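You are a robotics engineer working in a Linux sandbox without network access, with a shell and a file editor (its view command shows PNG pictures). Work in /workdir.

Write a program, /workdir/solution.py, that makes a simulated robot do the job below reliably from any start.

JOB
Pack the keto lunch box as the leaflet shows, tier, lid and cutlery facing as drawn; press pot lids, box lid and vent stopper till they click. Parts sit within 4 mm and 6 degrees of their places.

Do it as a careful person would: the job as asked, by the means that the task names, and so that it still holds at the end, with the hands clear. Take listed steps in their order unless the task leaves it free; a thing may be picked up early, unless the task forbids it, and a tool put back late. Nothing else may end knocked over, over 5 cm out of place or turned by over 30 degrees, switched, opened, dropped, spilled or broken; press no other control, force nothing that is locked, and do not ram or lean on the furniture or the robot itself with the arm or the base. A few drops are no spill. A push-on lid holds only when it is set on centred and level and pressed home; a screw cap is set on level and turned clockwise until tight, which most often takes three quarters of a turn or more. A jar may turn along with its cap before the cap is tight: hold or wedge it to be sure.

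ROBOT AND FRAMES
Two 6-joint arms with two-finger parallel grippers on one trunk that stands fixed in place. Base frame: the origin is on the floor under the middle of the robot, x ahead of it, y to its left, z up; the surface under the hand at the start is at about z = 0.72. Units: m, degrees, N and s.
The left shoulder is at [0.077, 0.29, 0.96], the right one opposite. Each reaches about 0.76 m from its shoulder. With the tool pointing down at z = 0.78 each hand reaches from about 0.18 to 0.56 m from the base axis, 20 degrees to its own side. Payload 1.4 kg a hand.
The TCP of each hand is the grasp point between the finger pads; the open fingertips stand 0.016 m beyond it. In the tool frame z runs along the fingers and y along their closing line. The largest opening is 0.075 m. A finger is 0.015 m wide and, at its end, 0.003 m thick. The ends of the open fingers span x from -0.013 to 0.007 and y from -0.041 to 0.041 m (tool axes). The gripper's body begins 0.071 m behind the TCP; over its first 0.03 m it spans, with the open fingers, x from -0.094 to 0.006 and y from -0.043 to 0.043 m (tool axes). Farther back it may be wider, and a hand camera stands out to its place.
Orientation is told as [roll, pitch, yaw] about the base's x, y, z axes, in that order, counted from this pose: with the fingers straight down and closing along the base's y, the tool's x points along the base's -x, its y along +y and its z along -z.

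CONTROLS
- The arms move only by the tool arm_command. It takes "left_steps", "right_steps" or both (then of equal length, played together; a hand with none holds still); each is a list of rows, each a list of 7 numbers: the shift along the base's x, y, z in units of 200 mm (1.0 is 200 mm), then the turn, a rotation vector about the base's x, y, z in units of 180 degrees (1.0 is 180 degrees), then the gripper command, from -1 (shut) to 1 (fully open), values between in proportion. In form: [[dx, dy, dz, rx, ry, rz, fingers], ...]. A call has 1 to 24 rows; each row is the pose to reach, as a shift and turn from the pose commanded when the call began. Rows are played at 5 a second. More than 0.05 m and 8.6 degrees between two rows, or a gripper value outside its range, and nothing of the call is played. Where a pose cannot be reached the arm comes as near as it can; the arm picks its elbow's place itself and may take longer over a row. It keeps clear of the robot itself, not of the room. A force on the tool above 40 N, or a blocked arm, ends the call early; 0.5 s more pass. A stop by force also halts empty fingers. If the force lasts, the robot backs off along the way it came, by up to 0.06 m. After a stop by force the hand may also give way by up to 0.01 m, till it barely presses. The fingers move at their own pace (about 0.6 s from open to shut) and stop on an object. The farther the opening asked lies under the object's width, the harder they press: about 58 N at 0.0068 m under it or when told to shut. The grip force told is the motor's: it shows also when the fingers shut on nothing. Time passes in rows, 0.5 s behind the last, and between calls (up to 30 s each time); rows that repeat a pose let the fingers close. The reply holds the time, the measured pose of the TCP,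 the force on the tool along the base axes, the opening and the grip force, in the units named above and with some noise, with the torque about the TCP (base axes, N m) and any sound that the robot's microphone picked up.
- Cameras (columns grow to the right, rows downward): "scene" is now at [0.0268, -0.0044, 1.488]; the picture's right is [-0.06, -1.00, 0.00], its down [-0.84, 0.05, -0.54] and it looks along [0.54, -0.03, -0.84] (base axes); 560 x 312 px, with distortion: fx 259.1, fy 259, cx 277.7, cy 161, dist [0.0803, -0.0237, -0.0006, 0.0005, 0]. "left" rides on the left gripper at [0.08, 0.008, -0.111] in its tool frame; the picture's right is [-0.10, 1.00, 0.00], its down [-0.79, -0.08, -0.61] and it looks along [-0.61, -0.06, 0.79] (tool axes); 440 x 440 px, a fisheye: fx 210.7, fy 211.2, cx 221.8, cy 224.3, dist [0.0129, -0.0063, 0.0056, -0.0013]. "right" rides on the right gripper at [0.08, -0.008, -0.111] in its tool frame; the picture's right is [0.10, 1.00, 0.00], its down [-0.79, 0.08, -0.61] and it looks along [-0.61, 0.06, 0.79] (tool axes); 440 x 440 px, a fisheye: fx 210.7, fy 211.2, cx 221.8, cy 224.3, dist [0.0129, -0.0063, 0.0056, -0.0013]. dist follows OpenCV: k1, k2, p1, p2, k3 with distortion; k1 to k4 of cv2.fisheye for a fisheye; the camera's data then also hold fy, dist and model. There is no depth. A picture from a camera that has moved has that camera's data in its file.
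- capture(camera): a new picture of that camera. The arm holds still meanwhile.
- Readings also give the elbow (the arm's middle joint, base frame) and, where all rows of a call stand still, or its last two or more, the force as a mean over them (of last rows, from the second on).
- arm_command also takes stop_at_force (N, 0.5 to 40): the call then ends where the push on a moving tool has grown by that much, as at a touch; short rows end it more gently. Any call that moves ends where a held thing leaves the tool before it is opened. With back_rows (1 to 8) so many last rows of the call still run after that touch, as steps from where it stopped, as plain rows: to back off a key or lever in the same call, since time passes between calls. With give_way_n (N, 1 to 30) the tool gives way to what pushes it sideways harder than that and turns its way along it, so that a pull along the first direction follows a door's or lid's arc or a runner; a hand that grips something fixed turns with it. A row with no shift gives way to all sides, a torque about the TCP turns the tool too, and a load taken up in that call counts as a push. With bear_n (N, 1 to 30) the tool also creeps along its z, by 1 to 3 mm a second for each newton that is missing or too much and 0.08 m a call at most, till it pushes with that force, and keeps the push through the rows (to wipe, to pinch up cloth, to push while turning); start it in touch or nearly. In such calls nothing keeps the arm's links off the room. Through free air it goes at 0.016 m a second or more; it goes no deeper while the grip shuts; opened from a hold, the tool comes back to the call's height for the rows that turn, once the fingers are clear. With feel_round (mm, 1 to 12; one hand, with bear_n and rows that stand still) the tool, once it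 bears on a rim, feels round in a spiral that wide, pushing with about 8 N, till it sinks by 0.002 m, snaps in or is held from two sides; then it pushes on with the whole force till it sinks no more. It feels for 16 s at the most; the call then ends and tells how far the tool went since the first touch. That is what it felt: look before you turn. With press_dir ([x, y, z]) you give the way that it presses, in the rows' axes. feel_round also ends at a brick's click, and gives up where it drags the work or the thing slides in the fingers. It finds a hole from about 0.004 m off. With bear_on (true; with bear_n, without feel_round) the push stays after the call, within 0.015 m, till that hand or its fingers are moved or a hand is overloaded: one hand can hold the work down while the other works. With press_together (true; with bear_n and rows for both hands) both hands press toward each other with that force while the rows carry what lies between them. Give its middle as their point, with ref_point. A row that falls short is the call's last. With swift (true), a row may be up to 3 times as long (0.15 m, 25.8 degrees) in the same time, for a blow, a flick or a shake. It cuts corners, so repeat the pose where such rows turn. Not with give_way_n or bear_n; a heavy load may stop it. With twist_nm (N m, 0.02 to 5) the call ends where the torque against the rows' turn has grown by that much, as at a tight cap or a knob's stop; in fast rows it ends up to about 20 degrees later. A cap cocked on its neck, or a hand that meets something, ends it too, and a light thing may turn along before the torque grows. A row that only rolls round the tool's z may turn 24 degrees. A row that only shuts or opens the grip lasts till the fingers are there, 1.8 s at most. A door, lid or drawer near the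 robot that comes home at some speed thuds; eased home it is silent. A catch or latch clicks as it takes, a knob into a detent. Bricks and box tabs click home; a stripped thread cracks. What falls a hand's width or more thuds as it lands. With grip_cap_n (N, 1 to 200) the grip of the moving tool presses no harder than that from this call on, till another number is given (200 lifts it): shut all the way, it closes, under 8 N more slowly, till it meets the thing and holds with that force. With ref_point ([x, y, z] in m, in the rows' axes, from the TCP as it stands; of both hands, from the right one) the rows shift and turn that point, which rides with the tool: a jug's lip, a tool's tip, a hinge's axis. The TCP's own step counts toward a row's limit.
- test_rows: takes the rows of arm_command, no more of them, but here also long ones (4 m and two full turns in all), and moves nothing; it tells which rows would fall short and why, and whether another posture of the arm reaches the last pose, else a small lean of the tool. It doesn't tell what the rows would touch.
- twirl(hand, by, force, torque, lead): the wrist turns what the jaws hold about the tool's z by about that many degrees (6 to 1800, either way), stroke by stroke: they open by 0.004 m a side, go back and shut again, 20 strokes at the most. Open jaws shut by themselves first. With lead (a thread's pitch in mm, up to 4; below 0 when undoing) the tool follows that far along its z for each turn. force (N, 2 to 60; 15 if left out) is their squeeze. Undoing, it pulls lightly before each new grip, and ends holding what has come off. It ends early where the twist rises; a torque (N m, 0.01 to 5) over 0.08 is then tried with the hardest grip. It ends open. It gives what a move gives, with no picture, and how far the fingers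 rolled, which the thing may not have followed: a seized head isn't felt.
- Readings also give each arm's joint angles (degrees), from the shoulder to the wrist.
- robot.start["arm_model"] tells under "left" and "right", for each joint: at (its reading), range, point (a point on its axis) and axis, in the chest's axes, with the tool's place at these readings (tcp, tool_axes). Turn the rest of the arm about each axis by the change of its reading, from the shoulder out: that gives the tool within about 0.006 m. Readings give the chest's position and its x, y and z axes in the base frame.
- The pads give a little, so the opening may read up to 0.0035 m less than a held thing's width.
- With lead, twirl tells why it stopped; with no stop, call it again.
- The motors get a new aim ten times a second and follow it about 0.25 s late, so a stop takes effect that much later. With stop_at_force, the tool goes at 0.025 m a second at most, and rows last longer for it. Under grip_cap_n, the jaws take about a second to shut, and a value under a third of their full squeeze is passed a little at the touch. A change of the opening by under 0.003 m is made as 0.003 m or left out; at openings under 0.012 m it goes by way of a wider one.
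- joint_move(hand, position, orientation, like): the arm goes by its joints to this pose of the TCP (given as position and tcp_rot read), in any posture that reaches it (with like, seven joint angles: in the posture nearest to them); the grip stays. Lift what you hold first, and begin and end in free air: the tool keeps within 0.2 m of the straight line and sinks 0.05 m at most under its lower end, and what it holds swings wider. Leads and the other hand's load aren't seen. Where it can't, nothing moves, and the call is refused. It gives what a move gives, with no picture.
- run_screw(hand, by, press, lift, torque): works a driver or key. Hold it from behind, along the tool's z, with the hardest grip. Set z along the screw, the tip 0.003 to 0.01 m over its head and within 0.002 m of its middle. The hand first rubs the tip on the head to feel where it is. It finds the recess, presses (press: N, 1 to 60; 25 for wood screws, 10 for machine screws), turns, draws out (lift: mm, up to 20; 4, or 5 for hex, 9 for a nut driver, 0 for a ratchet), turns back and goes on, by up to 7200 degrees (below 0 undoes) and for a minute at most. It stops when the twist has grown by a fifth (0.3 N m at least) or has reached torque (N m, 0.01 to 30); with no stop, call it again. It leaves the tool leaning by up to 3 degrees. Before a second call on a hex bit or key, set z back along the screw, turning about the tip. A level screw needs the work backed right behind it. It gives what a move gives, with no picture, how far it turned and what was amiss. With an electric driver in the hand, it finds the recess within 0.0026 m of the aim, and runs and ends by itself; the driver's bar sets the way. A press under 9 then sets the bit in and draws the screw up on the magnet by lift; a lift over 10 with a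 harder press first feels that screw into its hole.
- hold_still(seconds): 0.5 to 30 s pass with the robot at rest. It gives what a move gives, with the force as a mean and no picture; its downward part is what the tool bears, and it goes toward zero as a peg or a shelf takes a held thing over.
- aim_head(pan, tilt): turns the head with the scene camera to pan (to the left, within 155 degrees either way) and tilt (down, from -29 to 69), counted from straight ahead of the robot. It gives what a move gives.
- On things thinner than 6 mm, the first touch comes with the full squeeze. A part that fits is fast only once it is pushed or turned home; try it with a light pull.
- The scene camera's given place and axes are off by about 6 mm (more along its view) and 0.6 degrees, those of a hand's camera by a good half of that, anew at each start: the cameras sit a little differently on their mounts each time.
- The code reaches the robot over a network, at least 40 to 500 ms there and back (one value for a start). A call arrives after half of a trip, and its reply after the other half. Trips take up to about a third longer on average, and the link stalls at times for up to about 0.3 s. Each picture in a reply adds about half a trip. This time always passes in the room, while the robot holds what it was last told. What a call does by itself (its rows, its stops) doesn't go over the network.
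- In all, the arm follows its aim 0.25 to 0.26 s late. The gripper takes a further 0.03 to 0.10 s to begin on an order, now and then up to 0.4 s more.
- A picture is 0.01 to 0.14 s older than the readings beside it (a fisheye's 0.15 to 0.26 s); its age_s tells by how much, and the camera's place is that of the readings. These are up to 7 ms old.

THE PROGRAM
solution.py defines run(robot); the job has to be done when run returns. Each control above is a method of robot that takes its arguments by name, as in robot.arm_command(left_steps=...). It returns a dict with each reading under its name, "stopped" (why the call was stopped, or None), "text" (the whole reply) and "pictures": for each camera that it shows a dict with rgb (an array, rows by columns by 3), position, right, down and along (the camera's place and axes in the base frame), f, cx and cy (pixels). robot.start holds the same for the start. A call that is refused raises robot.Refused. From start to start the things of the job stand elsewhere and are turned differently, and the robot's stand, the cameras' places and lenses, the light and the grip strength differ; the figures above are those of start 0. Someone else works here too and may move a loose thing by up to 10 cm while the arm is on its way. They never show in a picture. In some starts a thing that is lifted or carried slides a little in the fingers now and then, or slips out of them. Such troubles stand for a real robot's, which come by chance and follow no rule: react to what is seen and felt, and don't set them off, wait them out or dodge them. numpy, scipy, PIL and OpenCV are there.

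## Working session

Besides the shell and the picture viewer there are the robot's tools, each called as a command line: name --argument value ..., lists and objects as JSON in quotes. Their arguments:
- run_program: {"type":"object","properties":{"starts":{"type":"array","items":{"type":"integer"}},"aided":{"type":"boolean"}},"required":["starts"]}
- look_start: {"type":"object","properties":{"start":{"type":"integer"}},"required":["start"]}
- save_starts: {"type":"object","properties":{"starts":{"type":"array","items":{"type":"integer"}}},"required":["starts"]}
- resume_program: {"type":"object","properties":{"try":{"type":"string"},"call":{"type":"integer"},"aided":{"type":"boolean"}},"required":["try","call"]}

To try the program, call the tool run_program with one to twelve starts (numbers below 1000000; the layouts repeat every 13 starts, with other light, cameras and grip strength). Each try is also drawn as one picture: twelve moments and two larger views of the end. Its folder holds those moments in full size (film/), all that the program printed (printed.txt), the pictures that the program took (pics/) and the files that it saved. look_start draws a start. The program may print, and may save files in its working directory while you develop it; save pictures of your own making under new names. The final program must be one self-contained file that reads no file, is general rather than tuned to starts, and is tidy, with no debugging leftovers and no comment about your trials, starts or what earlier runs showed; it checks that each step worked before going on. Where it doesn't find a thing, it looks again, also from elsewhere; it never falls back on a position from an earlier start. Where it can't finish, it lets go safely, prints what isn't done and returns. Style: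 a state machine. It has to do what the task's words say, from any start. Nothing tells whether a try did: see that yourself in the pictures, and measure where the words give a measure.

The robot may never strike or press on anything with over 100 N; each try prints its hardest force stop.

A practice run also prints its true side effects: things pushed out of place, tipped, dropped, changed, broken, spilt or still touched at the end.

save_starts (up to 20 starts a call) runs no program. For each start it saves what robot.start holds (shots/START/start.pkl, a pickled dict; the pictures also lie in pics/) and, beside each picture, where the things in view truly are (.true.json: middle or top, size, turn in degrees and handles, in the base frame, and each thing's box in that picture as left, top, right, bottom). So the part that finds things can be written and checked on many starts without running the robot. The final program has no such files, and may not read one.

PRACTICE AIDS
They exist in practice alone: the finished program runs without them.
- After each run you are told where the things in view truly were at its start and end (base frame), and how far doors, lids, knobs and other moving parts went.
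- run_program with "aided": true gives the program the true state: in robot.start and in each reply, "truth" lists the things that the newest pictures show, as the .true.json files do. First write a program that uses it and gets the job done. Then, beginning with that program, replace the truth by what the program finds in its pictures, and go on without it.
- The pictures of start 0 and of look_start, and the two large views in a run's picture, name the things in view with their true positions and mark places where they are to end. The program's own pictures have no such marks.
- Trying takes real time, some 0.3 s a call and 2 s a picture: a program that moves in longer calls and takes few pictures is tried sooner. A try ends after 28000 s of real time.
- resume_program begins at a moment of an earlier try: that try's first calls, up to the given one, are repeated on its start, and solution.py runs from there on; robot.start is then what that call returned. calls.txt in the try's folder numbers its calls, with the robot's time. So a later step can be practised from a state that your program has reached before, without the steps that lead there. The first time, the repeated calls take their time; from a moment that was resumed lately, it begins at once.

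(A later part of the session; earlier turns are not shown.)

```bash
cd /workdir && cat src/10_geom.py src/20_shape.py src/30_parts.py
```

```text
"""Packs the keto lunch box.

Every part is a model whose edges are fitted to the pictures. One Kalman filter holds the parts' poses and the
errors of the arms and cameras. A state machine takes the parts in the leaflet's order, and checks each step.
"""
import re
from types import SimpleNamespace

import cv2
import numpy as np
from scipy.linalg import block_diag
from scipy.spatial import ConvexHull
from scipy.spatial.transform import Rotation

MM = 0.001
DEG = np.pi / 180
X, Y, Z = np.eye(3)
TABLE = 0.72


# ---------------------------------------------------------------- poses

def rot(vector):
    """Rotation matrix of a rotation vector."""
    return cv2.Rodrigues(np.asarray(vector, float))[0]


def rotvec(matrix):
    return Rotation.from_matrix(matrix[:3, :3]).as_rotvec()


def pose(position=(0, 0, 0), rotation=None, yaw=0.0):
    T = np.eye(4)
    T[:3, :3] = rot(Z * yaw * DEG) if rotation is None else rotation
    T[:3, 3] = position
    return T


def inv(T):
    return pose(-T[:3, :3].T @ T[:3, 3], T[:3, :3].T)


def apply(T, points):
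    return np.asarray(points, float) @ T[:3, :3].T + T[:3, 3]


def twist(d):
    """The pose of a small shift d[:3] and turn d[3:]."""
    return pose(d[:3], rot(d[3:]))


def untwist(T):
    return np.r_[T[:3, 3], rotvec(T)]


def adjoint(T):
    R = T[:3, :3]
    return np.block([[R, np.cross(T[:3, 3], R.T).T], [0 * R, R]])


def shifted(T, shift):
    return pose(T[:3, 3] + shift, T[:3, :3])


def yaw_of(T):
    return np.arctan2(T[1, 0], T[0, 0]) / DEG


def tilt_of(T):
    return np.arccos(np.clip(T[2, 2], -1, 1)) / DEG


def wrap(angle, period=360):
    return (angle + period / 2) % period - period / 2


def norm(v):
    return np.linalg.norm(v, axis=-1)


def unit(v):
    return v / (norm(v)[..., None] + 1e-12)


def dot(a, b):
    return (a * b).sum(-1)


def tool(yaw, lean=0.0, roll=0.0):
    """Tool axes with the fingers down, their tips leaning by `lean` toward the heading `yaw`."""
    turn = Rotation.from_euler("xyz", [roll, -lean, yaw], degrees=True).as_matrix()
    return turn @ np.diag([-1.0, 1.0, -1.0])


def spread(flat, height=0.0, tilt=0.0, yaw=0.0):
    """Standard deviations of a pose, from millimetres and degrees."""
    return np.array([flat * MM, flat * MM, height * MM, tilt * DEG, tilt * DEG, yaw * DEG])
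# ---------------------------------------------------------------- shapes

COLOURS = dict(  # hue, saturation and its spread, brightness beside that of the table
    teal=(179, 0.55, 0.13, 0.60), yellow=(51, 0.65, 0.11, 1.15), lime=(72, 0.56, 0.10, 0.88),
    orange=(25, 0.66, 0.08, 1.18), red=(0, 0.71, 0.08, 0.90), blue=(207, 0.53, 0.09, 1.00),
    egg=(29, 0.46, 0.05, 0.88), wood=(37, 0.34, 0.05, 0.95), white=(44, 0.10, 0.06, 1.05),
    black=(0, 0.00, 0.06, 0.30), purple=(284, 0.34, 0.10, 0.44), pink=(350, 0.44, 0.09, 0.68),
    ochre=(46, 0.60, 0.13, 0.60))
COLOURS = {name: np.array([np.cos(hue * DEG), np.sin(hue * DEG), saturation, width, np.log(180 * brightness)])
           for name, (hue, saturation, width, brightness) in COLOURS.items()}


def tones(rgb, colour):
    """By how many spreads pixels differ from a colour in saturation, hue and brightness."""
    (r, g, b), (cos, sin, saturation, width, usual) = np.moveaxis(rgb, -1, 0), np.moveaxis(colour, -1, 0)
    top = rgb.max(-1) + 8
    u, v = (r - (g + b) / 2) / top, 0.866 * (g - b) / top
    return np.stack([(u * cos + v * sin - saturation) / width, (v * cos - u * sin) / 0.06,
                     (np.log(top) - usual) / 0.3], -1)


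class Shape:
    """A thing's edges, for fitting it to pictures, and its convex solids. It is built in millimetres."""

    def __init__(self, colour, step=5, period=180):
        self.colour = self.paint = COLOURS[colour]
        self.step, self.period = step, period  # the period is the turn after which it looks the same; 0 if round
        self.edges = np.zeros((0, 20))  # point, tangent, the two faces' normals, radius, inner, wall, colour
        self.rounds = np.zeros((0, 4))  # radius, height and normal of a turned surface
        self.solids = []
        self.corners = np.zeros((0, 3))

    def painted(self, colour):
        self.paint = COLOURS[colour]
        return self

    def add(self, points, tangent, first, second, radius=0.0, inner=False):
        """Adds edge points. One at the foot of a wall gets the number of the point over it: in poor light only one
        of the two shows."""
        count, E = len(points), self.edges
        wall = np.arange(len(E), len(E) + count)
        if np.all(first == -Z) and not inner:
            tops = np.flatnonzero(E[:, 8] == 1)
            turned = norm((second + 0 * points)[:, None] - E[tops, 9:12])
            wall = tops[(norm(points[:, None, :2] * MM - E[tops, :2]) + 0.02 * turned).argmin(1)]
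        columns = points * MM, tangent, first, second, [radius * MM, inner], wall[:, None], self.paint
        self.edges = np.vstack([E, np.hstack([v + np.zeros((count, 1)) for v in columns])])
        return self

    def steps(self, length):
        count = max(1, int(round(length / self.step)))
        return (np.arange(count) + 0.5) / count

    def line(self, a, b, first, second, **kind):
        a, b = np.array(a, float), np.array(b, float)
        return self.add(a + self.steps(norm(b - a))[:, None] * (b - a), unit(b - a), first, second, **kind)

    def solid(self, points):
        points = np.asarray(points, float) * MM
        planes = np.unique(ConvexHull(points).equations.round(6), axis=0)
        middle = (points.min(0) + points.max(0)) / 2
        self.solids.append((planes, middle, norm(points - middle).max()))
        self.corners = np.vstack([self.corners, points])
        self.low, self.high = self.corners.min(0), self.corners.max(0)
        self.middle, self.reach = (self.low + self.high) / 2, norm(self.high - self.low) / 2
        self.small = self.reach < 0.07
        return self

    def outline(self, sx, sy, corner):
        """Points and outward normals round a rectangle with rounded corners."""
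        points, normals = [], []
        for k in range(4):
            out, along = rot(Z * k * np.pi / 2).T[:2]
            a, b = ((sx, sy) if k % 2 == 0 else (sy, sx)) / np.array(2.0) - corner
            for t in self.steps(2 * b) if b > 0.5 else ():
                points.append(out * (a + corner) + along * b * (2 * t - 1))
                normals.append(out)
            for t in self.steps(corner * np.pi / 2) * np.pi / 2 if corner > 1 else ():
                normals.append(out * np.cos(t) + along * np.sin(t))
                points.append(out * a + along * b + corner * normals[-1])
        return np.array(points), np.array(normals)

    def loop(self, sx, sy, corner, z, at=(0, 0), up=1, out=1, radius=0.0, slope=0.0, **kind):
        """The edge between a level face (looking up or down) and a wall (looking out or in)."""
        points, normals = self.outline(sx, sy, corner)
        wall = unit(out * normals + slope * Z)
        points = points + [*at, z] - radius * (wall + up * Z)
        return self.add(points, np.cross(Z, normals), up * Z, wall, radius, **kind)

    def ring(self, r, z, **kind):
        return self.loop(2 * r, 2 * r, r, z, **kind)

    def posts(self, sx, sy, corner, z0, z1, at=(0, 0), **kind):
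        for i in (-1, 1):
            for j in (-1, 1):
                foot = at[0] + i * (sx / 2 - corner), at[1] + j * (sy / 2 - corner)
                self.line([*foot, z0], [*foot, z1], i * X, j * Y, radius=corner, **kind)
        return self

    def slab(self, sx, sy, z0, z1, at=(0, 0), corner=0.0, bevel=0.0):
        cut, edge = 0.6 * corner, 0.6 * bevel * (bevel > 1.5)
        return self.solid([(at[0] + i * (sx / 2 - a - inset), at[1] + j * (sy / 2 - b - inset), z)
                           for i in (-1, 1) for j in (-1, 1) for a, b in ((0, cut), (cut, 0))
                           for inset, z in ((edge, z0), (0, z0 + edge), (0, z1 - edge), (edge, z1))])

    def block(self, sx, sy, z0, z1, at=(0, 0), corner=0.0, bevel=0.0, foot=True, inner=False):
        self.loop(sx, sy, corner, z1, at, radius=bevel, inner=inner)
        if foot:
            self.loop(sx, sy, corner, z0, at, up=-1, radius=bevel, inner=inner)
        if not inner:
            self.posts(sx, sy, corner, z0 + bevel, z1 - bevel, at)
        return self.slab(sx, sy, z0, z1, at, corner, bevel)

    def collar(self, bore, r, z0, z1, at, **kind):
        for out, size in (-1, bore), (1, r):
            self.ring(size, z1, at=at, out=out, **kind).ring(size, z0, at=at, out=out, up=-1, **kind)
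        return self

    def plate(self, half, z0, z1):
        """A flat piece whose outline is the given line and its mirror image."""
        for side in (-1, 1):
            for (x0, y0), (x1, y1) in zip(half, half[1:]):
                wall = unit(np.array([y0 - y1, side * (x1 - x0), 0]))
                for z, up in (z1, Z), (z0, -Z):
                    self.line([x0, side * y0, z], [x1, side * y1, z], up, wall)
        return self.solid([(x, side * y, z) for x, y in half for side in (-1, 1) for z in (z0, z1)])

    def tub(self, sx, sy, corner, wall, z0, floor, z1, bevel):
        self.loop(sx, sy, corner, z1, radius=bevel).loop(sx, sy, corner, z0, up=-1, radius=bevel)
        self.posts(sx, sy, corner, z0, z1)
        for side in (-1, 1):
            self.slab(wall, sy - corner, z0, z1, (side * (sx - wall) / 2, 0))
            self.slab(sx - corner, wall, z0, z1, (0, side * (sy - wall) / 2))
        return self.slab(sx, sy, z0, floor, corner=corner)

    def turned(self, profile, hull):
        """A surface of revolution through the (radius, height) pairs, from the foot up, and a solid likewise."""
        profile = np.array(profile, float)
        for a, b in zip(profile, profile[1:]):
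            normal = unit(np.array([b[1] - a[1], a[0] - b[0]]))
            rows = [np.r_[(a + t * (b - a)) * MM, normal] for t in self.steps(norm(b - a))]
            self.rounds = np.vstack([self.rounds, rows])
        angles = np.arange(12) * np.pi / 6
        return self.solid([(r * np.cos(t), r * np.sin(t), z) for r, z in hull for t in angles])

    def cone(self, r0, r1, z0, z1, bevel=0.0):
        slope, edge = (r0 - r1) / (z1 - z0), 0.6 * bevel * (bevel > 1.5)
        self.ring(r1, z1, slope=slope, radius=bevel).ring(r0, z0, up=-1, slope=slope, radius=bevel)
        hull = (r0 - edge, z0), (r0, z0 + edge), (r1, z1 - edge), (r1 - edge, z1)
        return self.turned([(r0, z0 + bevel), (r1, z1 - bevel)], hull)

    def contour(self, eye):
        """Points and tangents of all edges, the way out of the thing at each (or to the lit side, at an inner
        edge), its colour, its wall's number, whether it is an inner edge, whether it is on the outline, and whether it
        shows from `eye`."""
        E = self.edges
        point, tangent, first, second, radius = E[:, :3], E[:, 3:6], E[:, 6:9], E[:, 9:12], E[:, 12:13]
        view = eye - point
        view -= dot(view, tangent)[:, None] * tangent
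        faces = np.c_[dot(view, first), dot(view, second)] > radius
        rim, inner = faces[:, 0] != faces[:, 1], E[:, 13] > 0
        across = np.cross(tangent, unit(view))
        across *= np.sign(dot(across, np.where((rim | inner)[:, None], first + second, second)))[:, None]
        out = np.where(rim[:, None], across + view * radius / dot(view, view)[:, None], 0.3 * first + second)
        across *= np.where(inner & (first[:, 2] * dot(across, second) > 0), -1, 1)[:, None]
        found = [(point + radius * unit(out), tangent, across, E[:, 15:], E[:, 14].astype(int), inner, rim & ~inner,
                  rim | (faces.all(1) & (inner | (first[:, 2] == 1))))]
        r, z, nr, nz = self.rounds.T
        cosine = (nr * r + nz * (z - eye[2])) / (nr * np.hypot(*eye[:2]) + 1e-12)
        for side in (-1, 1) if len(r) else ():
            angle = np.arctan2(eye[1], eye[0]) + side * np.arccos(np.clip(cosine, -1, 1))
            c, s = np.cos(angle), np.sin(angle)
            point, normal = np.c_[r * c, r * s, z], np.c_[nr * c, nr * s, nz]
            found.append((point, unit(np.cross(normal, eye - point)), normal, np.tile(self.colour, (len(r), 1)),
                          len(E) + 2 * np.arange(len(r)) + (side > 0), r < 0, r > 0, abs(cosine) < 1))
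        return [np.concatenate(column) for column in zip(*found)]

    def hides(self, eye, points, margin=0.0):
        """Which of the points lie behind this shape, grown by `margin`."""
        hidden = np.zeros(len(points), bool)
        rays = points - eye
        lengths = dot(rays, rays)
        for planes, middle, reach in self.solids:
            nearest = np.clip(rays @ (middle - eye) / lengths, 0, 1)[:, None] * rays + eye - middle
            near = np.flatnonzero((dot(nearest, nearest) < (reach + max(0, 2 * margin)) ** 2) & ~hidden)
            if len(near):
                rate = rays[near] @ planes[:, :3].T
                when = (margin - planes[:, 3] - planes[:, :3] @ eye) / np.where(abs(rate) < 1e-12, 1e-12, rate)
                enter = np.where(rate <= -1e-12, when, 0).max(1)
                hidden[near] = enter < np.where(rate > -1e-12, when, 1).min(1).clip(max=1)
        return hidden

    def gap(self, points):
        """How far the nearest of the points stays off this shape, or a little less."""
        return min((points @ planes[:, :3].T + planes[:, 3]).max(1).min() for planes, _, _ in self.solids)
# ---------------------------------------------------------------- the parts

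def finger_shape(side):
    shape = Shape("black", 3)
    inner = np.array([(4.9, -1, 13.3), (-7.4, -1.1, 8.4), (-37.6, 0.9, -22.6), (-50, 2, -35)]) * [1, side, 1]
    outer = np.array([(7.3, 1.6, 14), (6.8, 6.7, -12.6), (7.1, 14.6, -32.6), (7.2, 21.3, -48.6)]) * [1, side, 1]
    for i in range(3):
        shape.line(inner[i], inner[i + 1], -side * Y, unit(Z - X))
        shape.line(outer[i], outer[i + 1], X, unit(side * Y + 0.4 * Z))
    shape.line(inner[0], outer[0], X, Z)
    knuckle = [(-27, 0, -12.6), (-27, side * 4, -12.6), (7, 0, -12.6), outer[1]]
    shape.solid([inner[0], inner[1], outer[0]] + knuckle)
    return shape.solid(knuckle + [outer[3]] + [(x, side * y, -70) for x in (7, -80) for y in (2, 23)])


def box_shape():
    shape = Shape("teal", period=360).tub(245.5, 155.5, 10.5, 3, 0, 4, 71.6, 0.9)
    shape.loop(239.4, 150, 7.3, 71.6, out=-1, inner=True)
    for side in (-1, 1):
        shape.collar(20.5, 24.5, 4, 9, (-80.2, 35.6 * side), inner=True)
    shape.painted("white")
    for side in (-1, 1):
        shape.line([-31, -78, 35.1 + 10.5 * side], [31, -78, 35.1 + 10.5 * side], -Y, Y + 1e-3 * side * Z)
    return shape


def tier_shape():
    shape = Shape("white", period=360).tub(246, 156, 10.7, 3, 5.6, 8.7, 48, 0.9)
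    for x, colour in (-78, "purple"), (0, "pink"), (78, "yellow"):
        shape.painted(colour).collar(20, 24.8, 8.7, 12.5, (x, 0))
    return shape


def lid_shape():
    shape = Shape("teal", period=360).block(246, 155.8, 6, 8.6, corner=11, bevel=0.7)
    shape.block(58.6, 12, 8.6, 27.4, inner=True).collar(6.6, 10.7, 8.6, 15.1, (96, 0), inner=True)
    shape.slab(20, 20, 8.6, 15.1, (96, 0), 10)
    for y in (-46, 46):
        for side in (-1, 1):
            shape.block(2.3, 13.2, 8.6, 20, (69 * side, y), inner=True)
            for x in (-52, 8):
                shape.block(5.3, 2.8, 8.6, 22, (x, y + 8.3 * side), inner=True)
    return shape


def cradle_shape():
    shape = Shape("yellow", 4).block(66, 136, 0, 12, bevel=0.5).block(39, 5, 12, 48, bevel=0.5, foot=False)
    return shape.ring(16.4, 12, at=(0, -36), out=-1).ring(16.4, 12, at=(0, 36), out=-1)


def egg_shape():
    t = np.linspace(0.25, np.pi, 30)
    profile = np.c_[21.5 * np.sin(t), 24.4 - np.cos(t) * np.where(t < np.pi / 2, 23.6, 31.2)]
    return Shape("egg", 3, 0).turned(profile, [*profile[::5], profile[-1]])


def cutlery_shape(colour, head, z0, z1):
    return Shape(colour, 3, 360).plate([(-64.4, 0), (-64.4, 5.2), (21, 5.2)], 1, 7.4).plate(head, z0, z1)


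def cup_shape(colour):
    return Shape(colour, 3, 0).cone(18, 26, 0, 28, 0.9)


BOWL = np.linspace(0.4, np.pi, 16)
SHAPES = {
    "box": box_shape(), "lid": lid_shape(), "tier": tier_shape(), "cradle": cradle_shape(),
    "ice pack": Shape("blue", 4).block(50, 135, 0, 18, corner=6, bevel=5),
    "divider": Shape("lime", 4).block(148, 3, 0, 54, bevel=1.4).block(34, 3, 54, 60, bevel=1.4, foot=False),
    "fork": cutlery_shape("lime", [(19, 5), (32, 12.2), (65, 10.8)], 4.5, 4.5 + 0.5),
    "spoon": cutlery_shape("orange", np.c_[42.7 - 22.4 * np.cos(BOWL), 14.5 * np.sin(BOWL)], 6.6, 6.6 + 0.5),
    "pot": Shape("white", 3, 0).cone(19.9, 22, 0, 40, 0.2),
    "pot lid": Shape("orange", 3, 0).cone(24.6, 24.6, 0, 10, 0.5),
    "egg": egg_shape(),
    "cheese": Shape("red", 3, 0).cone(22, 22, 0, 18.2, 3.6),
    "olive cup": cup_shape("pink"), "almond cup": cup_shape("purple"), "blueberry cup": cup_shape("ochre"),
    "stopper": Shape("yellow", 2, 0).cone(10.7, 10.7, 6.8, 17.2, 0.8).slab(10, 10, 0, 6.8, corner=5)}
```

```bash
cd /workdir && cat src/40_picture.py src/50_belief.py
```

```text
# ---------------------------------------------------------------- pictures

class Picture:
    def __init__(self, data, light=1.0):
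        self.fisheye = data["model"] == "fisheye"
        self.focal = np.array([data["f"], data["fy"]], float)
        self.centre = np.array([data["cx"], data["cy"]], float)
        self.dist = np.array(data["dist"], float)
        u, _, v = np.linalg.svd(np.array([data["right"], data["down"], data["along"]]).T)
        self.camera = pose(data["position"], u @ v)
        self.rgb = np.minimum(data["rgb"] / np.float32(light), np.float32(255 / np.max(light)))

    def project(self, points):
        """Pixels of points given in the camera's frame."""
        k = self.dist
        if self.fisheye:
            r = np.hypot(points[..., 0], points[..., 1])[..., None] + 1e-12
            t = np.arctan2(r, points[..., 2:]).clip(max=1.4)
            flat = points[..., :2] / r * t * (1 + t**2 * (k[0] + t**2 * (k[1] + t**2 * (k[2] + t**2 * k[3]))))
        else:
            flat = (points[..., :2] / points[..., 2:].clip(min=1e-3)).clip(-1.6, 1.6)
            r2 = dot(flat, flat)[..., None]
            flat = (flat * (1 + r2 * (k[0] + r2 * (k[1] + r2 * k[4])) + 2 * (flat @ k[[3, 2]])[..., None])
                    + r2 * k[[3, 2]])
        return flat * self.focal + self.centre

    def slopes(self, points):
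        pixels = self.project(points)
        return pixels, np.stack([self.project(points + 1e-5 * axis) - pixels for axis in (X, Y, Z)], -1) * 1e5

    def shows(self, pixels):
        """Whether pixels lie in the picture and, in a hand's picture, off the gripper's body."""
        inside = ((pixels > 3) & (pixels < np.array(self.rgb.shape[1::-1]) - 4)).all(-1)
        if self.fisheye:
            inside &= (norm(pixels - 220) < 222) & (pixels[..., 1] < 400)
            inside &= (pixels[..., 1] < 280) | (abs(pixels[..., 0] - 222) > 130)
        return inside

    def sample(self, pixels):
        pixels = pixels.astype(np.float32)
        return cv2.remap(self.rgb, pixels[..., 0], pixels[..., 1], cv2.INTER_CUBIC,
                         borderMode=cv2.BORDER_REPLICATE).clip(0)

    def table_light(self):
        """How bright the table is in red, green and blue, beside its usual look."""
        points = apply(inv(self.camera), np.mgrid[0.25:0.7:60j, -0.6:0.55:150j, TABLE:TABLE:1j].reshape(3, -1).T)
        pixels = self.project(points)
        rgb = self.sample(pixels[None, self.shows(pixels) & (points[:, 2] > 0)])[0] + 1
        bright, cast = rgb.max(1), np.ones(3)
        clear = (bright > 0.6 * np.percentile(bright, 80)) & (bright < 245)
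        for limit in 4, 3, 2.5:
            wood = norm(tones(rgb / cast, COLOURS["wood"])[:, :2]) < limit
            cast = np.median((rgb / rgb[:, 1:2])[wood & clear], 0) / [1.16, 1, 0.75]
        return cast * np.percentile((rgb / cast)[wood].max(1), 70) / 185

    def edges_near(self, rim, shaded, reach):
        """The five offsets along each of a rim's normals that look most like the edge of a thing of that colour,
        with scores. In the hand's shade any edge counts a little."""
        offsets = np.arange(-reach - 3, reach + 3.1, 0.5)
        lines = rim.pixel[:, None] + offsets[:, None] * rim.normal[:, None]
        aside = (rim.normal[:, ::-1] * [1, -1])[:, None]
        rgb = (self.sample(lines - 1.2 * aside) + self.sample(lines) + self.sample(lines + 1.2 * aside)) / 3
        step = norm(rgb[:, 7:-5] + rgb[:, 8:-4] - rgb[:, 5:-7] - rgb[:, 4:-8]) / 3
        bright = rgb.sum(-1) + 3
        contrast = step / (0.02 * bright[:, 6:-6] + 4)
        unlike = norm(tones(rgb, rim.colour[:, None]))
        within, beyond = unlike[:, 2:-10], unlike[:, 10:-2]
        own = 1 / (1 + (within / 3) ** 4)
        lit = bright[:, 8:-4] > bright[:, 4:-8]
        gate = np.where(rim.inner[:, None], 0.5 * lit * own / (1 + (beyond / 3) ** 4),
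                        own * (0.1 + np.clip((beyond - within) / 1.5, -0.1, 0.9)))
        gate = np.maximum(gate, 0.25 * (shaded & ~rim.inner)[:, None])
        a, b, c = step[:, :-2], step[:, 1:-1], step[:, 2:]
        score = ((b >= a) & (b > c)) * (gate * contrast**2 / (0.25 + contrast**2))[:, 1:-1]
        bleed = 0.5 * (bright[:, 3:-11] - bright[:, 11:-3]) / (bright[:, 3:-11] + bright[:, 11:-3])
        bleed -= 0.13 * ~rim.inner[:, None]
        place = offsets[7:-7] + 0.25 * ((c - a) / (2 * b - a - c + 1e-6)).clip(-1, 1) - bleed
        best = np.argsort(-score, axis=1)[:, :5]
        return np.take_along_axis(place, best, 1), np.take_along_axis(score, best, 1)

    def outlines(self, shapes, placings, wanted):
        """The unhidden edge points of the wanted shapes, which stand at the given poses in the camera's frame,
        and how each moves in the picture as its shape moves."""
        rows = []
        for i in wanted:
            T = placings[i]
            point, tangent, out, colour, wall, inner, outline, shows = shapes[i].contour(inv(T)[:3, 3])
            seen = apply(T, point)
            keep = np.flatnonzero(shows & self.shows(self.project(seen)) & (seen[:, 2] > 0.02))
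            pixels, slopes = self.slopes(seen[keep])
            slopes = slopes @ T[:3, :3]
            normal = unit(np.einsum("nij,nj->ni", slopes, tangent[keep])[:, ::-1] * [1, -1])
            gain = np.einsum("ni,nij->nj", normal, slopes)
            side = np.where(dot(gain, out[keep]) < 0, -1, 1)[:, None]
            probe = seen[keep] - 2 * MM * unit(seen[keep]) + 0.7 * MM * out[keep] @ T[:3, :3].T
            rows.append((np.full(len(keep), i), 10000 * i + wall[keep], probe, pixels, normal * side, colour[keep],
                         inner[keep], outline[keep], side * np.c_[gain, np.cross(point[keep], gain)]))
        columns = [np.concatenate(column) for column in zip(*rows)]
        free = np.ones(len(columns[0]), bool)
        for i, (shape, T) in enumerate(zip(shapes, placings)):
            margin = np.where(i in wanted, -0.3 * MM, 2 * MM)
            free[free] = ~shape.hides(inv(T)[:3, 3], apply(inv(T), columns[2][free]), margin)
        names = "owner", "wall", "point", "pixel", "normal", "colour", "inner", "outline", "gain"
        return SimpleNamespace(**{name: column[free] for name, column in zip(names, columns)})

    def search(self, eye, shape, floor, area):
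        """Scores and poses, best first, at which an upright shape's outline parts its colour from other colours."""
        step = np.clip(shape.reach / 12, 2.5 * MM, 10 * MM)
        spots = np.mgrid[area[0]:area[1]:step, area[2]:area[3]:step].reshape(2, -1).T
        spots = np.c_[spots, np.full(len(spots), floor)]
        seen = apply(inv(eye), spots + shape.middle[2] * Z)
        pixels = self.project(seen)
        keep = self.shows(pixels) & (seen[:, 2] > 0.05) & (norm(seen) < (0.4 if shape.small else 2))
        if not keep.any():
            return []
        spots, pixels, seen = spots[keep], pixels[keep], seen[keep]
        tone = tones(cv2.GaussianBlur(self.rgb, (3, 3), 0.5), shape.colour).astype(np.float32)
        width = np.median(shape.high - shape.low) * self.focal[0] / np.median(norm(seen))
        cover = cv2.blur((norm(tone) < 3.5).astype(np.float32), (int(width) + 2,) * 2)
        keep = cover[tuple(pixels[:, ::-1].astype(int).T)] > 0.1 + 3 * shape.reach
        spots, pixels = spots[keep], pixels[keep]
        tiles = np.floor(spots[:, :2] / 0.08) @ [1000, 1]
        turns = max(1, int(shape.period * DEG * shape.reach / (2 * step)))
        best, yaws = np.zeros(len(spots)), np.zeros(len(spots))
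        for tile in np.unique(tiles):
            members = np.flatnonzero(tiles == tile)
            for yaw in np.arange(turns) * shape.period / turns:
                T = inv(eye) @ pose(spots[members].mean(0), yaw=yaw)
                rim = self.outlines([shape], [T], [0])
                keep = rim.outline & (rim.colour == shape.colour).all(1)
                keep &= ~shape.hides(inv(T)[:3, 3], apply(inv(T), 3 * rim.point), -0.3 * MM)
                keep = np.flatnonzero(keep)[::max(1, keep.sum() // 40)]
                if len(keep) < 8:
                    continue
                inset = max(1.4, 0.7 * step * self.focal[0] / norm(T[:3, 3])) * rim.normal[keep]
                at = pixels[members, None] + rim.pixel[keep] - self.project(apply(T, shape.middle[2] * Z))
                inside, outside = (cv2.remap(tone, (at + k * inset).astype(np.float32), None, cv2.INTER_LINEAR)
                                   for k in (-1, 1.3))
                own = np.median(inside, 1)[:, None]
                parted = np.clip((norm(outside - own) - norm(inside - own)) / 2, -0.3, 1) * (norm(inside) < 4.5)
                score = parted.mean(1) / (1 + (norm(own[:, 0]) / 5) ** 2)
                yaws[members[score > best[members]]] = yaw
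                best[members] = np.maximum(best[members], score)
        found = []
        while len(found) < 8 and len(best) and best.max() > 0.2:
            i = best.argmax()
            found.append((best[i], pose(spots[i], yaw=yaws[i])))
            best[norm(spots - spots[i]) < 0.03] = 0
        return found
# ---------------------------------------------------------------- belief

PINCH = np.array([2, 0, 10]) * MM  # the point between the fingertips, in the tool's frame
COMPASS = np.array([np.cos(np.arange(8) * np.pi / 8), np.sin(np.arange(8) * np.pi / 8)])


class Frame:
    """An uncertain pose that rides on another frame, or on the room."""

    def __init__(self, belief, parent, local, sigmas):
        self.belief, self.parent, self.local = belief, parent, local
        self.index = slice(len(belief.cov), len(belief.cov) + len(sigmas))
        belief.cov = block_diag(belief.cov, np.diag(np.square(sigmas)))
        belief.frames.append(self)

    @property
    def pose(self):
        return self.parent.pose @ self.local if self.parent else self.local

    @property
    def position(self):
        return self.pose[:3, 3]

    def rides(self, other):
        return self is other or (self.parent is not None and self.parent.rides(other))

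    def jacobian(self):
        J = self.parent.jacobian() if self.parent else np.zeros((6, len(self.belief.cov)))
        J[:, self.index] = adjoint(self.pose)
        return J

    def jacobian_from(self, other):
        return adjoint(inv(self.pose)) @ (self.jacobian() - (other.jacobian() if other else 0))

    def doubt(self, other=None):
        """Standard deviations of this pose as seen from another frame."""
        J = self.jacobian_from(other)
        return np.sqrt(dot(J @ self.belief.cov, J).clip(0))

    def correct(self, step):
        self.local = self.local @ twist(step)

    def loosen(self, variance):
        self.belief.cov[self.index, self.index] += variance

    def forget(self, keep=np.zeros(6)):
        self.belief.cov[self.index] *= keep[:, None]
        self.belief.cov[:, self.index] *= keep

    def put(self, parent, local, sigmas):
        self.parent, self.local = parent, local
        self.forget()
        self.loosen(np.diag(np.square(sigmas)))

    def assume(self, local, sigmas, about=np.eye(4)):
        """Takes in that the frame's pose on its parent is about this one; the sigmas count at the pose `about`."""
        back, weight = adjoint(inv(about)), np.diag(np.square(1 / sigmas))
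        miss = back @ untwist(inv(self.local) @ local)
        self.belief.update(back @ self.jacobian_from(self.parent), weight, weight @ miss)

    def hang(self, parent, turn=np.eye(4)):
        """Lets the frame ride on another from now on, with its own axes turned so."""
        change = np.eye(len(self.belief.cov))
        change[self.index] = adjoint(inv(turn)) @ self.jacobian_from(parent)
        self.belief.cov = change @ self.belief.cov @ change.T
        self.parent, self.local = parent, (inv(parent.pose) @ self.pose if parent else self.pose) @ turn


class Thing(Frame):
    def __init__(self, belief, name, shape):
        super().__init__(belief, None, np.eye(4), np.zeros(6))
        self.name, self.shape = name, shape
        self.known, self.held, self.strikes = False, False, 0
        self.shown = 0  # its outline's points in the last picture
        self.match = 0.0  # the share of them that fitted, on its worst sides
        self.support = 0.0  # how many of all its edge points fitted
        self.freedom = self.loose()  # how it may move by itself
        self.props, self.floor = [], 0.0  # how it may stand propped up over its floor, just after it was let go

    @property
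    def seen(self):
        return self.shown >= 10 and self.match > 0.35

    def variance(self, flat, height=0.0, tilt=0.0, yaw=0.0):
        """The variance of a move about the thing's middle, given in millimetres and degrees."""
        turns = np.array([1, 1, self.shape.period > 0]) * min(1, 0.08 / self.shape.reach)
        root = adjoint(pose(self.shape.middle)) * spread(flat, height, tilt, yaw) * np.r_[1, 1, 1, turns]
        return root @ root.T

    def loose(self):
        """The variance of a move on a level top, or in a rack."""
        uneven, lean = 0.25 * (self.parent is None), 3 * DEG * (self.name == "divider")
        return self.variance(4, uneven, uneven, 3) + np.diag(np.r_[0, 0, 0, lean, 0, 0] ** 2)

    def lift(self, place):
        """How high the highest point of the thing's foot stands over a place."""
        foot = self.shape.corners * [1, 1, 0]
        return (apply(self.pose, foot)[:, 2] - apply(place, foot)[:, 2]).max()

    def levelled(self, point):
        """The thing's pose, set upright about one of its points unless it clearly leans."""
        upright = pose(apply(self.pose, point), yaw=yaw_of(self.pose)) @ pose(-point)
        return upright if tilt_of(self.pose) < 5 else self.pose

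    def settle(self, height, may_tip):
        """Takes in that the thing, once let go, has most likely come to rest level at that height."""
        level = pose([*apply(self.local, self.shape.middle[2] / 2 * Z)[:2], height], yaw=yaw_of(self.local))
        foot = self.shape.corners[self.shape.corners[:, 2] < self.shape.low[2] + 4 * MM]
        props = [untwist(inv(level) @ self.local)]
        for way in X, Y, -X, -Y:
            edge = (foot @ way).max()
            props.append(adjoint(pose(edge * way))[:, 3:] @ np.cross(Z, way) * min(2.5 * MM / edge, 6 * DEG))
        self.local, self.props, self.floor = level, props if may_tip else [], height + self.shape.low[2]
        self.forget(np.array([1, 1, 0, 0, 0, 1]))
        self.loosen(self.variance(1, 0.25, 0.25, 0.7))

    def moves(self):
        """The ways in which the thing may have moved: how unlikely each is, its variance, and whether it tips."""
        slides = [(2.5 * np.sqrt(times) + 1.5 * (times > 0), times**2 * self.freedom, False) for times in (0, 0.4, 1, 3)]
        return slides + [(6, 0.3 * self.freedom + np.outer(prop, prop), True) for prop in self.props]

    def sinks(self, move):
        return apply(self.local @ twist(move), self.shape.corners)[:, 2].min() < self.floor - 1 * MM

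    def clamp(self, arm, grasp):
        """Takes in that the fingers have centred the thing, which can now slip only along their pads."""
        across = grasp[:3, 1]
        pinch = pose(apply(grasp, PINCH), np.array([np.cross(across, Z), across, Z]).T)
        free, keyed = 1e3, self.shape.period > 0
        self.hang(arm)
        self.loosen(self.variance(2 if keyed else 0.7, 0.2, 0.5, 2))
        root = adjoint(pinch) * [0, 3 * MM, 0, 4 * DEG * keyed, 0, 4 * DEG * keyed]
        self.loosen(root @ root.T)
        self.assume(inv(grasp), np.array([free, 0.4 * MM, free, 0.6 * DEG, free, 0.4 * DEG if keyed else free]), pinch)
        root = adjoint(pinch) * [3 * MM, 0.3 * MM, 3 * MM, 0.4 * DEG, 4 * DEG, 0.4 * DEG]
        self.held, self.freedom, self.props = True, root @ root.T, []

    def unclamp(self, base):
        self.hang(base)
        self.held, self.freedom = False, self.loose()


class Belief:
    """One Gaussian over the errors of all frames."""

    def __init__(self):
        self.frames, self.cov = [], np.zeros((0, 0))

    def gain(self, slopes, weight):
        shared = self.cov @ slopes.T
        return shared @ np.linalg.inv(np.eye(len(weight)) + weight @ slopes @ shared)

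    def update(self, slopes, weight, pull):
        """Takes in a measurement of `slopes @ errors`, given in information form."""
        gain = self.gain(slopes, weight)
        for frame in self.frames:
            frame.correct(gain[frame.index] @ pull)
        self.cov = self.cov - gain @ weight @ (slopes @ self.cov)
        self.cov = (self.cov + self.cov.T) / 2

    def fit(self, picture, camera, things, blockers):
        """Fits the things to the picture's edges, from coarse to fine. Gives what the edges tell about their poses
        in the camera's frame, the edges' mean log likelihood, and how unlikely those poses were."""
        shapes = [thing.shape for thing in things + blockers]
        believed = [inv(camera.pose) @ thing.pose for thing in things + blockers]
        slopes = np.vstack([thing.jacobian_from(camera) for thing in things])
        blur = np.concatenate([spread(1.5, 2.5, 1, 1) * (0.05 + norm(T[:3, 3])) for T in believed[:len(things)]])
        prior = slopes @ self.cov @ slopes.T + np.diag(blur**2)
        change = np.zeros((len(things), 6))
        for thing in things:
            thing.shown, thing.match, thing.support = 0, 0.0, 0.0
        for widths in ((1.4, 1.0, 0.7, 0.5), (0.4, 0.28, 0.2), (0.1, 0.05, 0.0)):
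            placings = [T @ twist(d) for T, d in zip(believed, change)] + believed[len(things):]
            rim = picture.outlines(shapes, placings, range(len(things)))
            if len(rim.owner) < 10:
                return None
            gain = np.zeros((len(rim.owner), len(things), 6))
            gain[np.arange(len(gain)), rim.owner] = rim.gain
            gain = gain.reshape(len(gain), -1)
            doubt = np.sqrt(dot(gain @ prior, gain))
            reach = int(np.clip(2.5 * widths[0] * np.percentile(doubt, 98) + 3, 4, 30))
            places, scores = picture.edges_near(rim, np.array([thing.held for thing in things])[rim.owner], reach)
            places = places + (gain @ change.ravel())[:, None]
            wall = np.unique(rim.wall, return_inverse=True)[1]
            for width in np.repeat(widths, 2):
                sigma = np.hypot(width * doubt, 0.9)
                bell = np.exp(-0.5 * ((places - (gain @ change.ravel())[:, None]) / sigma[:, None]) ** 2)
                near = scores * bell
                total = np.bincount(wall, near.sum(1))
                share = near.sum(1) / (total[wall] + 0.08)
                weighted = gain.T * (0.6 * share / sigma**2)
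                weight, pull = weighted @ gain, weighted @ (dot(near, places) / (near.sum(1) + 1e-9))
                change = np.linalg.solve(np.eye(len(pull)) + prior @ weight, prior @ pull).reshape(-1, 6)
        for i, thing in enumerate(things):
            own = (rim.owner == i) & rim.outline
            thing.shown, thing.support = own.sum(), share[rim.owner == i].sum()
            fitted, facing = (total / (total + 0.08))[wall[own]], (rim.normal[own] @ COMPASS) ** 4
            thing.match = ((fitted @ facing + 2 * fitted.sum() / max(1, own.sum())) / (facing.sum(0) + 2)).min()
        trusted = np.repeat([thing.seen for thing in things], 6)
        weight = weight * np.outer(trusted, trusted)
        soften = np.linalg.inv(np.eye(len(weight)) + weight * blur**2)
        best = np.zeros(len(total))
        np.maximum.at(best, wall, (bell * scores / (scores + 0.08)).max(1))
        likeness = np.log(0.1 + best).mean()
        surprise = (change.ravel() @ np.linalg.solve(prior, change.ravel())
                    + np.linalg.slogdet(np.eye(len(weight)) + prior @ soften @ weight)[1]) / 2
        return SimpleNamespace(slopes=slopes, weight=soften @ weight, pull=soften @ (pull * trusted), count=len(best),
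                               change=change, likeness=likeness, surprise=surprise, rim=rim, share=share)

    def observe(self, picture, camera, things, blockers):
        """Corrects all frames by the things that fit the picture."""
        fit = things and self.fit(picture, camera, things, blockers)
        if fit:
            self.update(fit.slopes, fit.weight, fit.pull)
```

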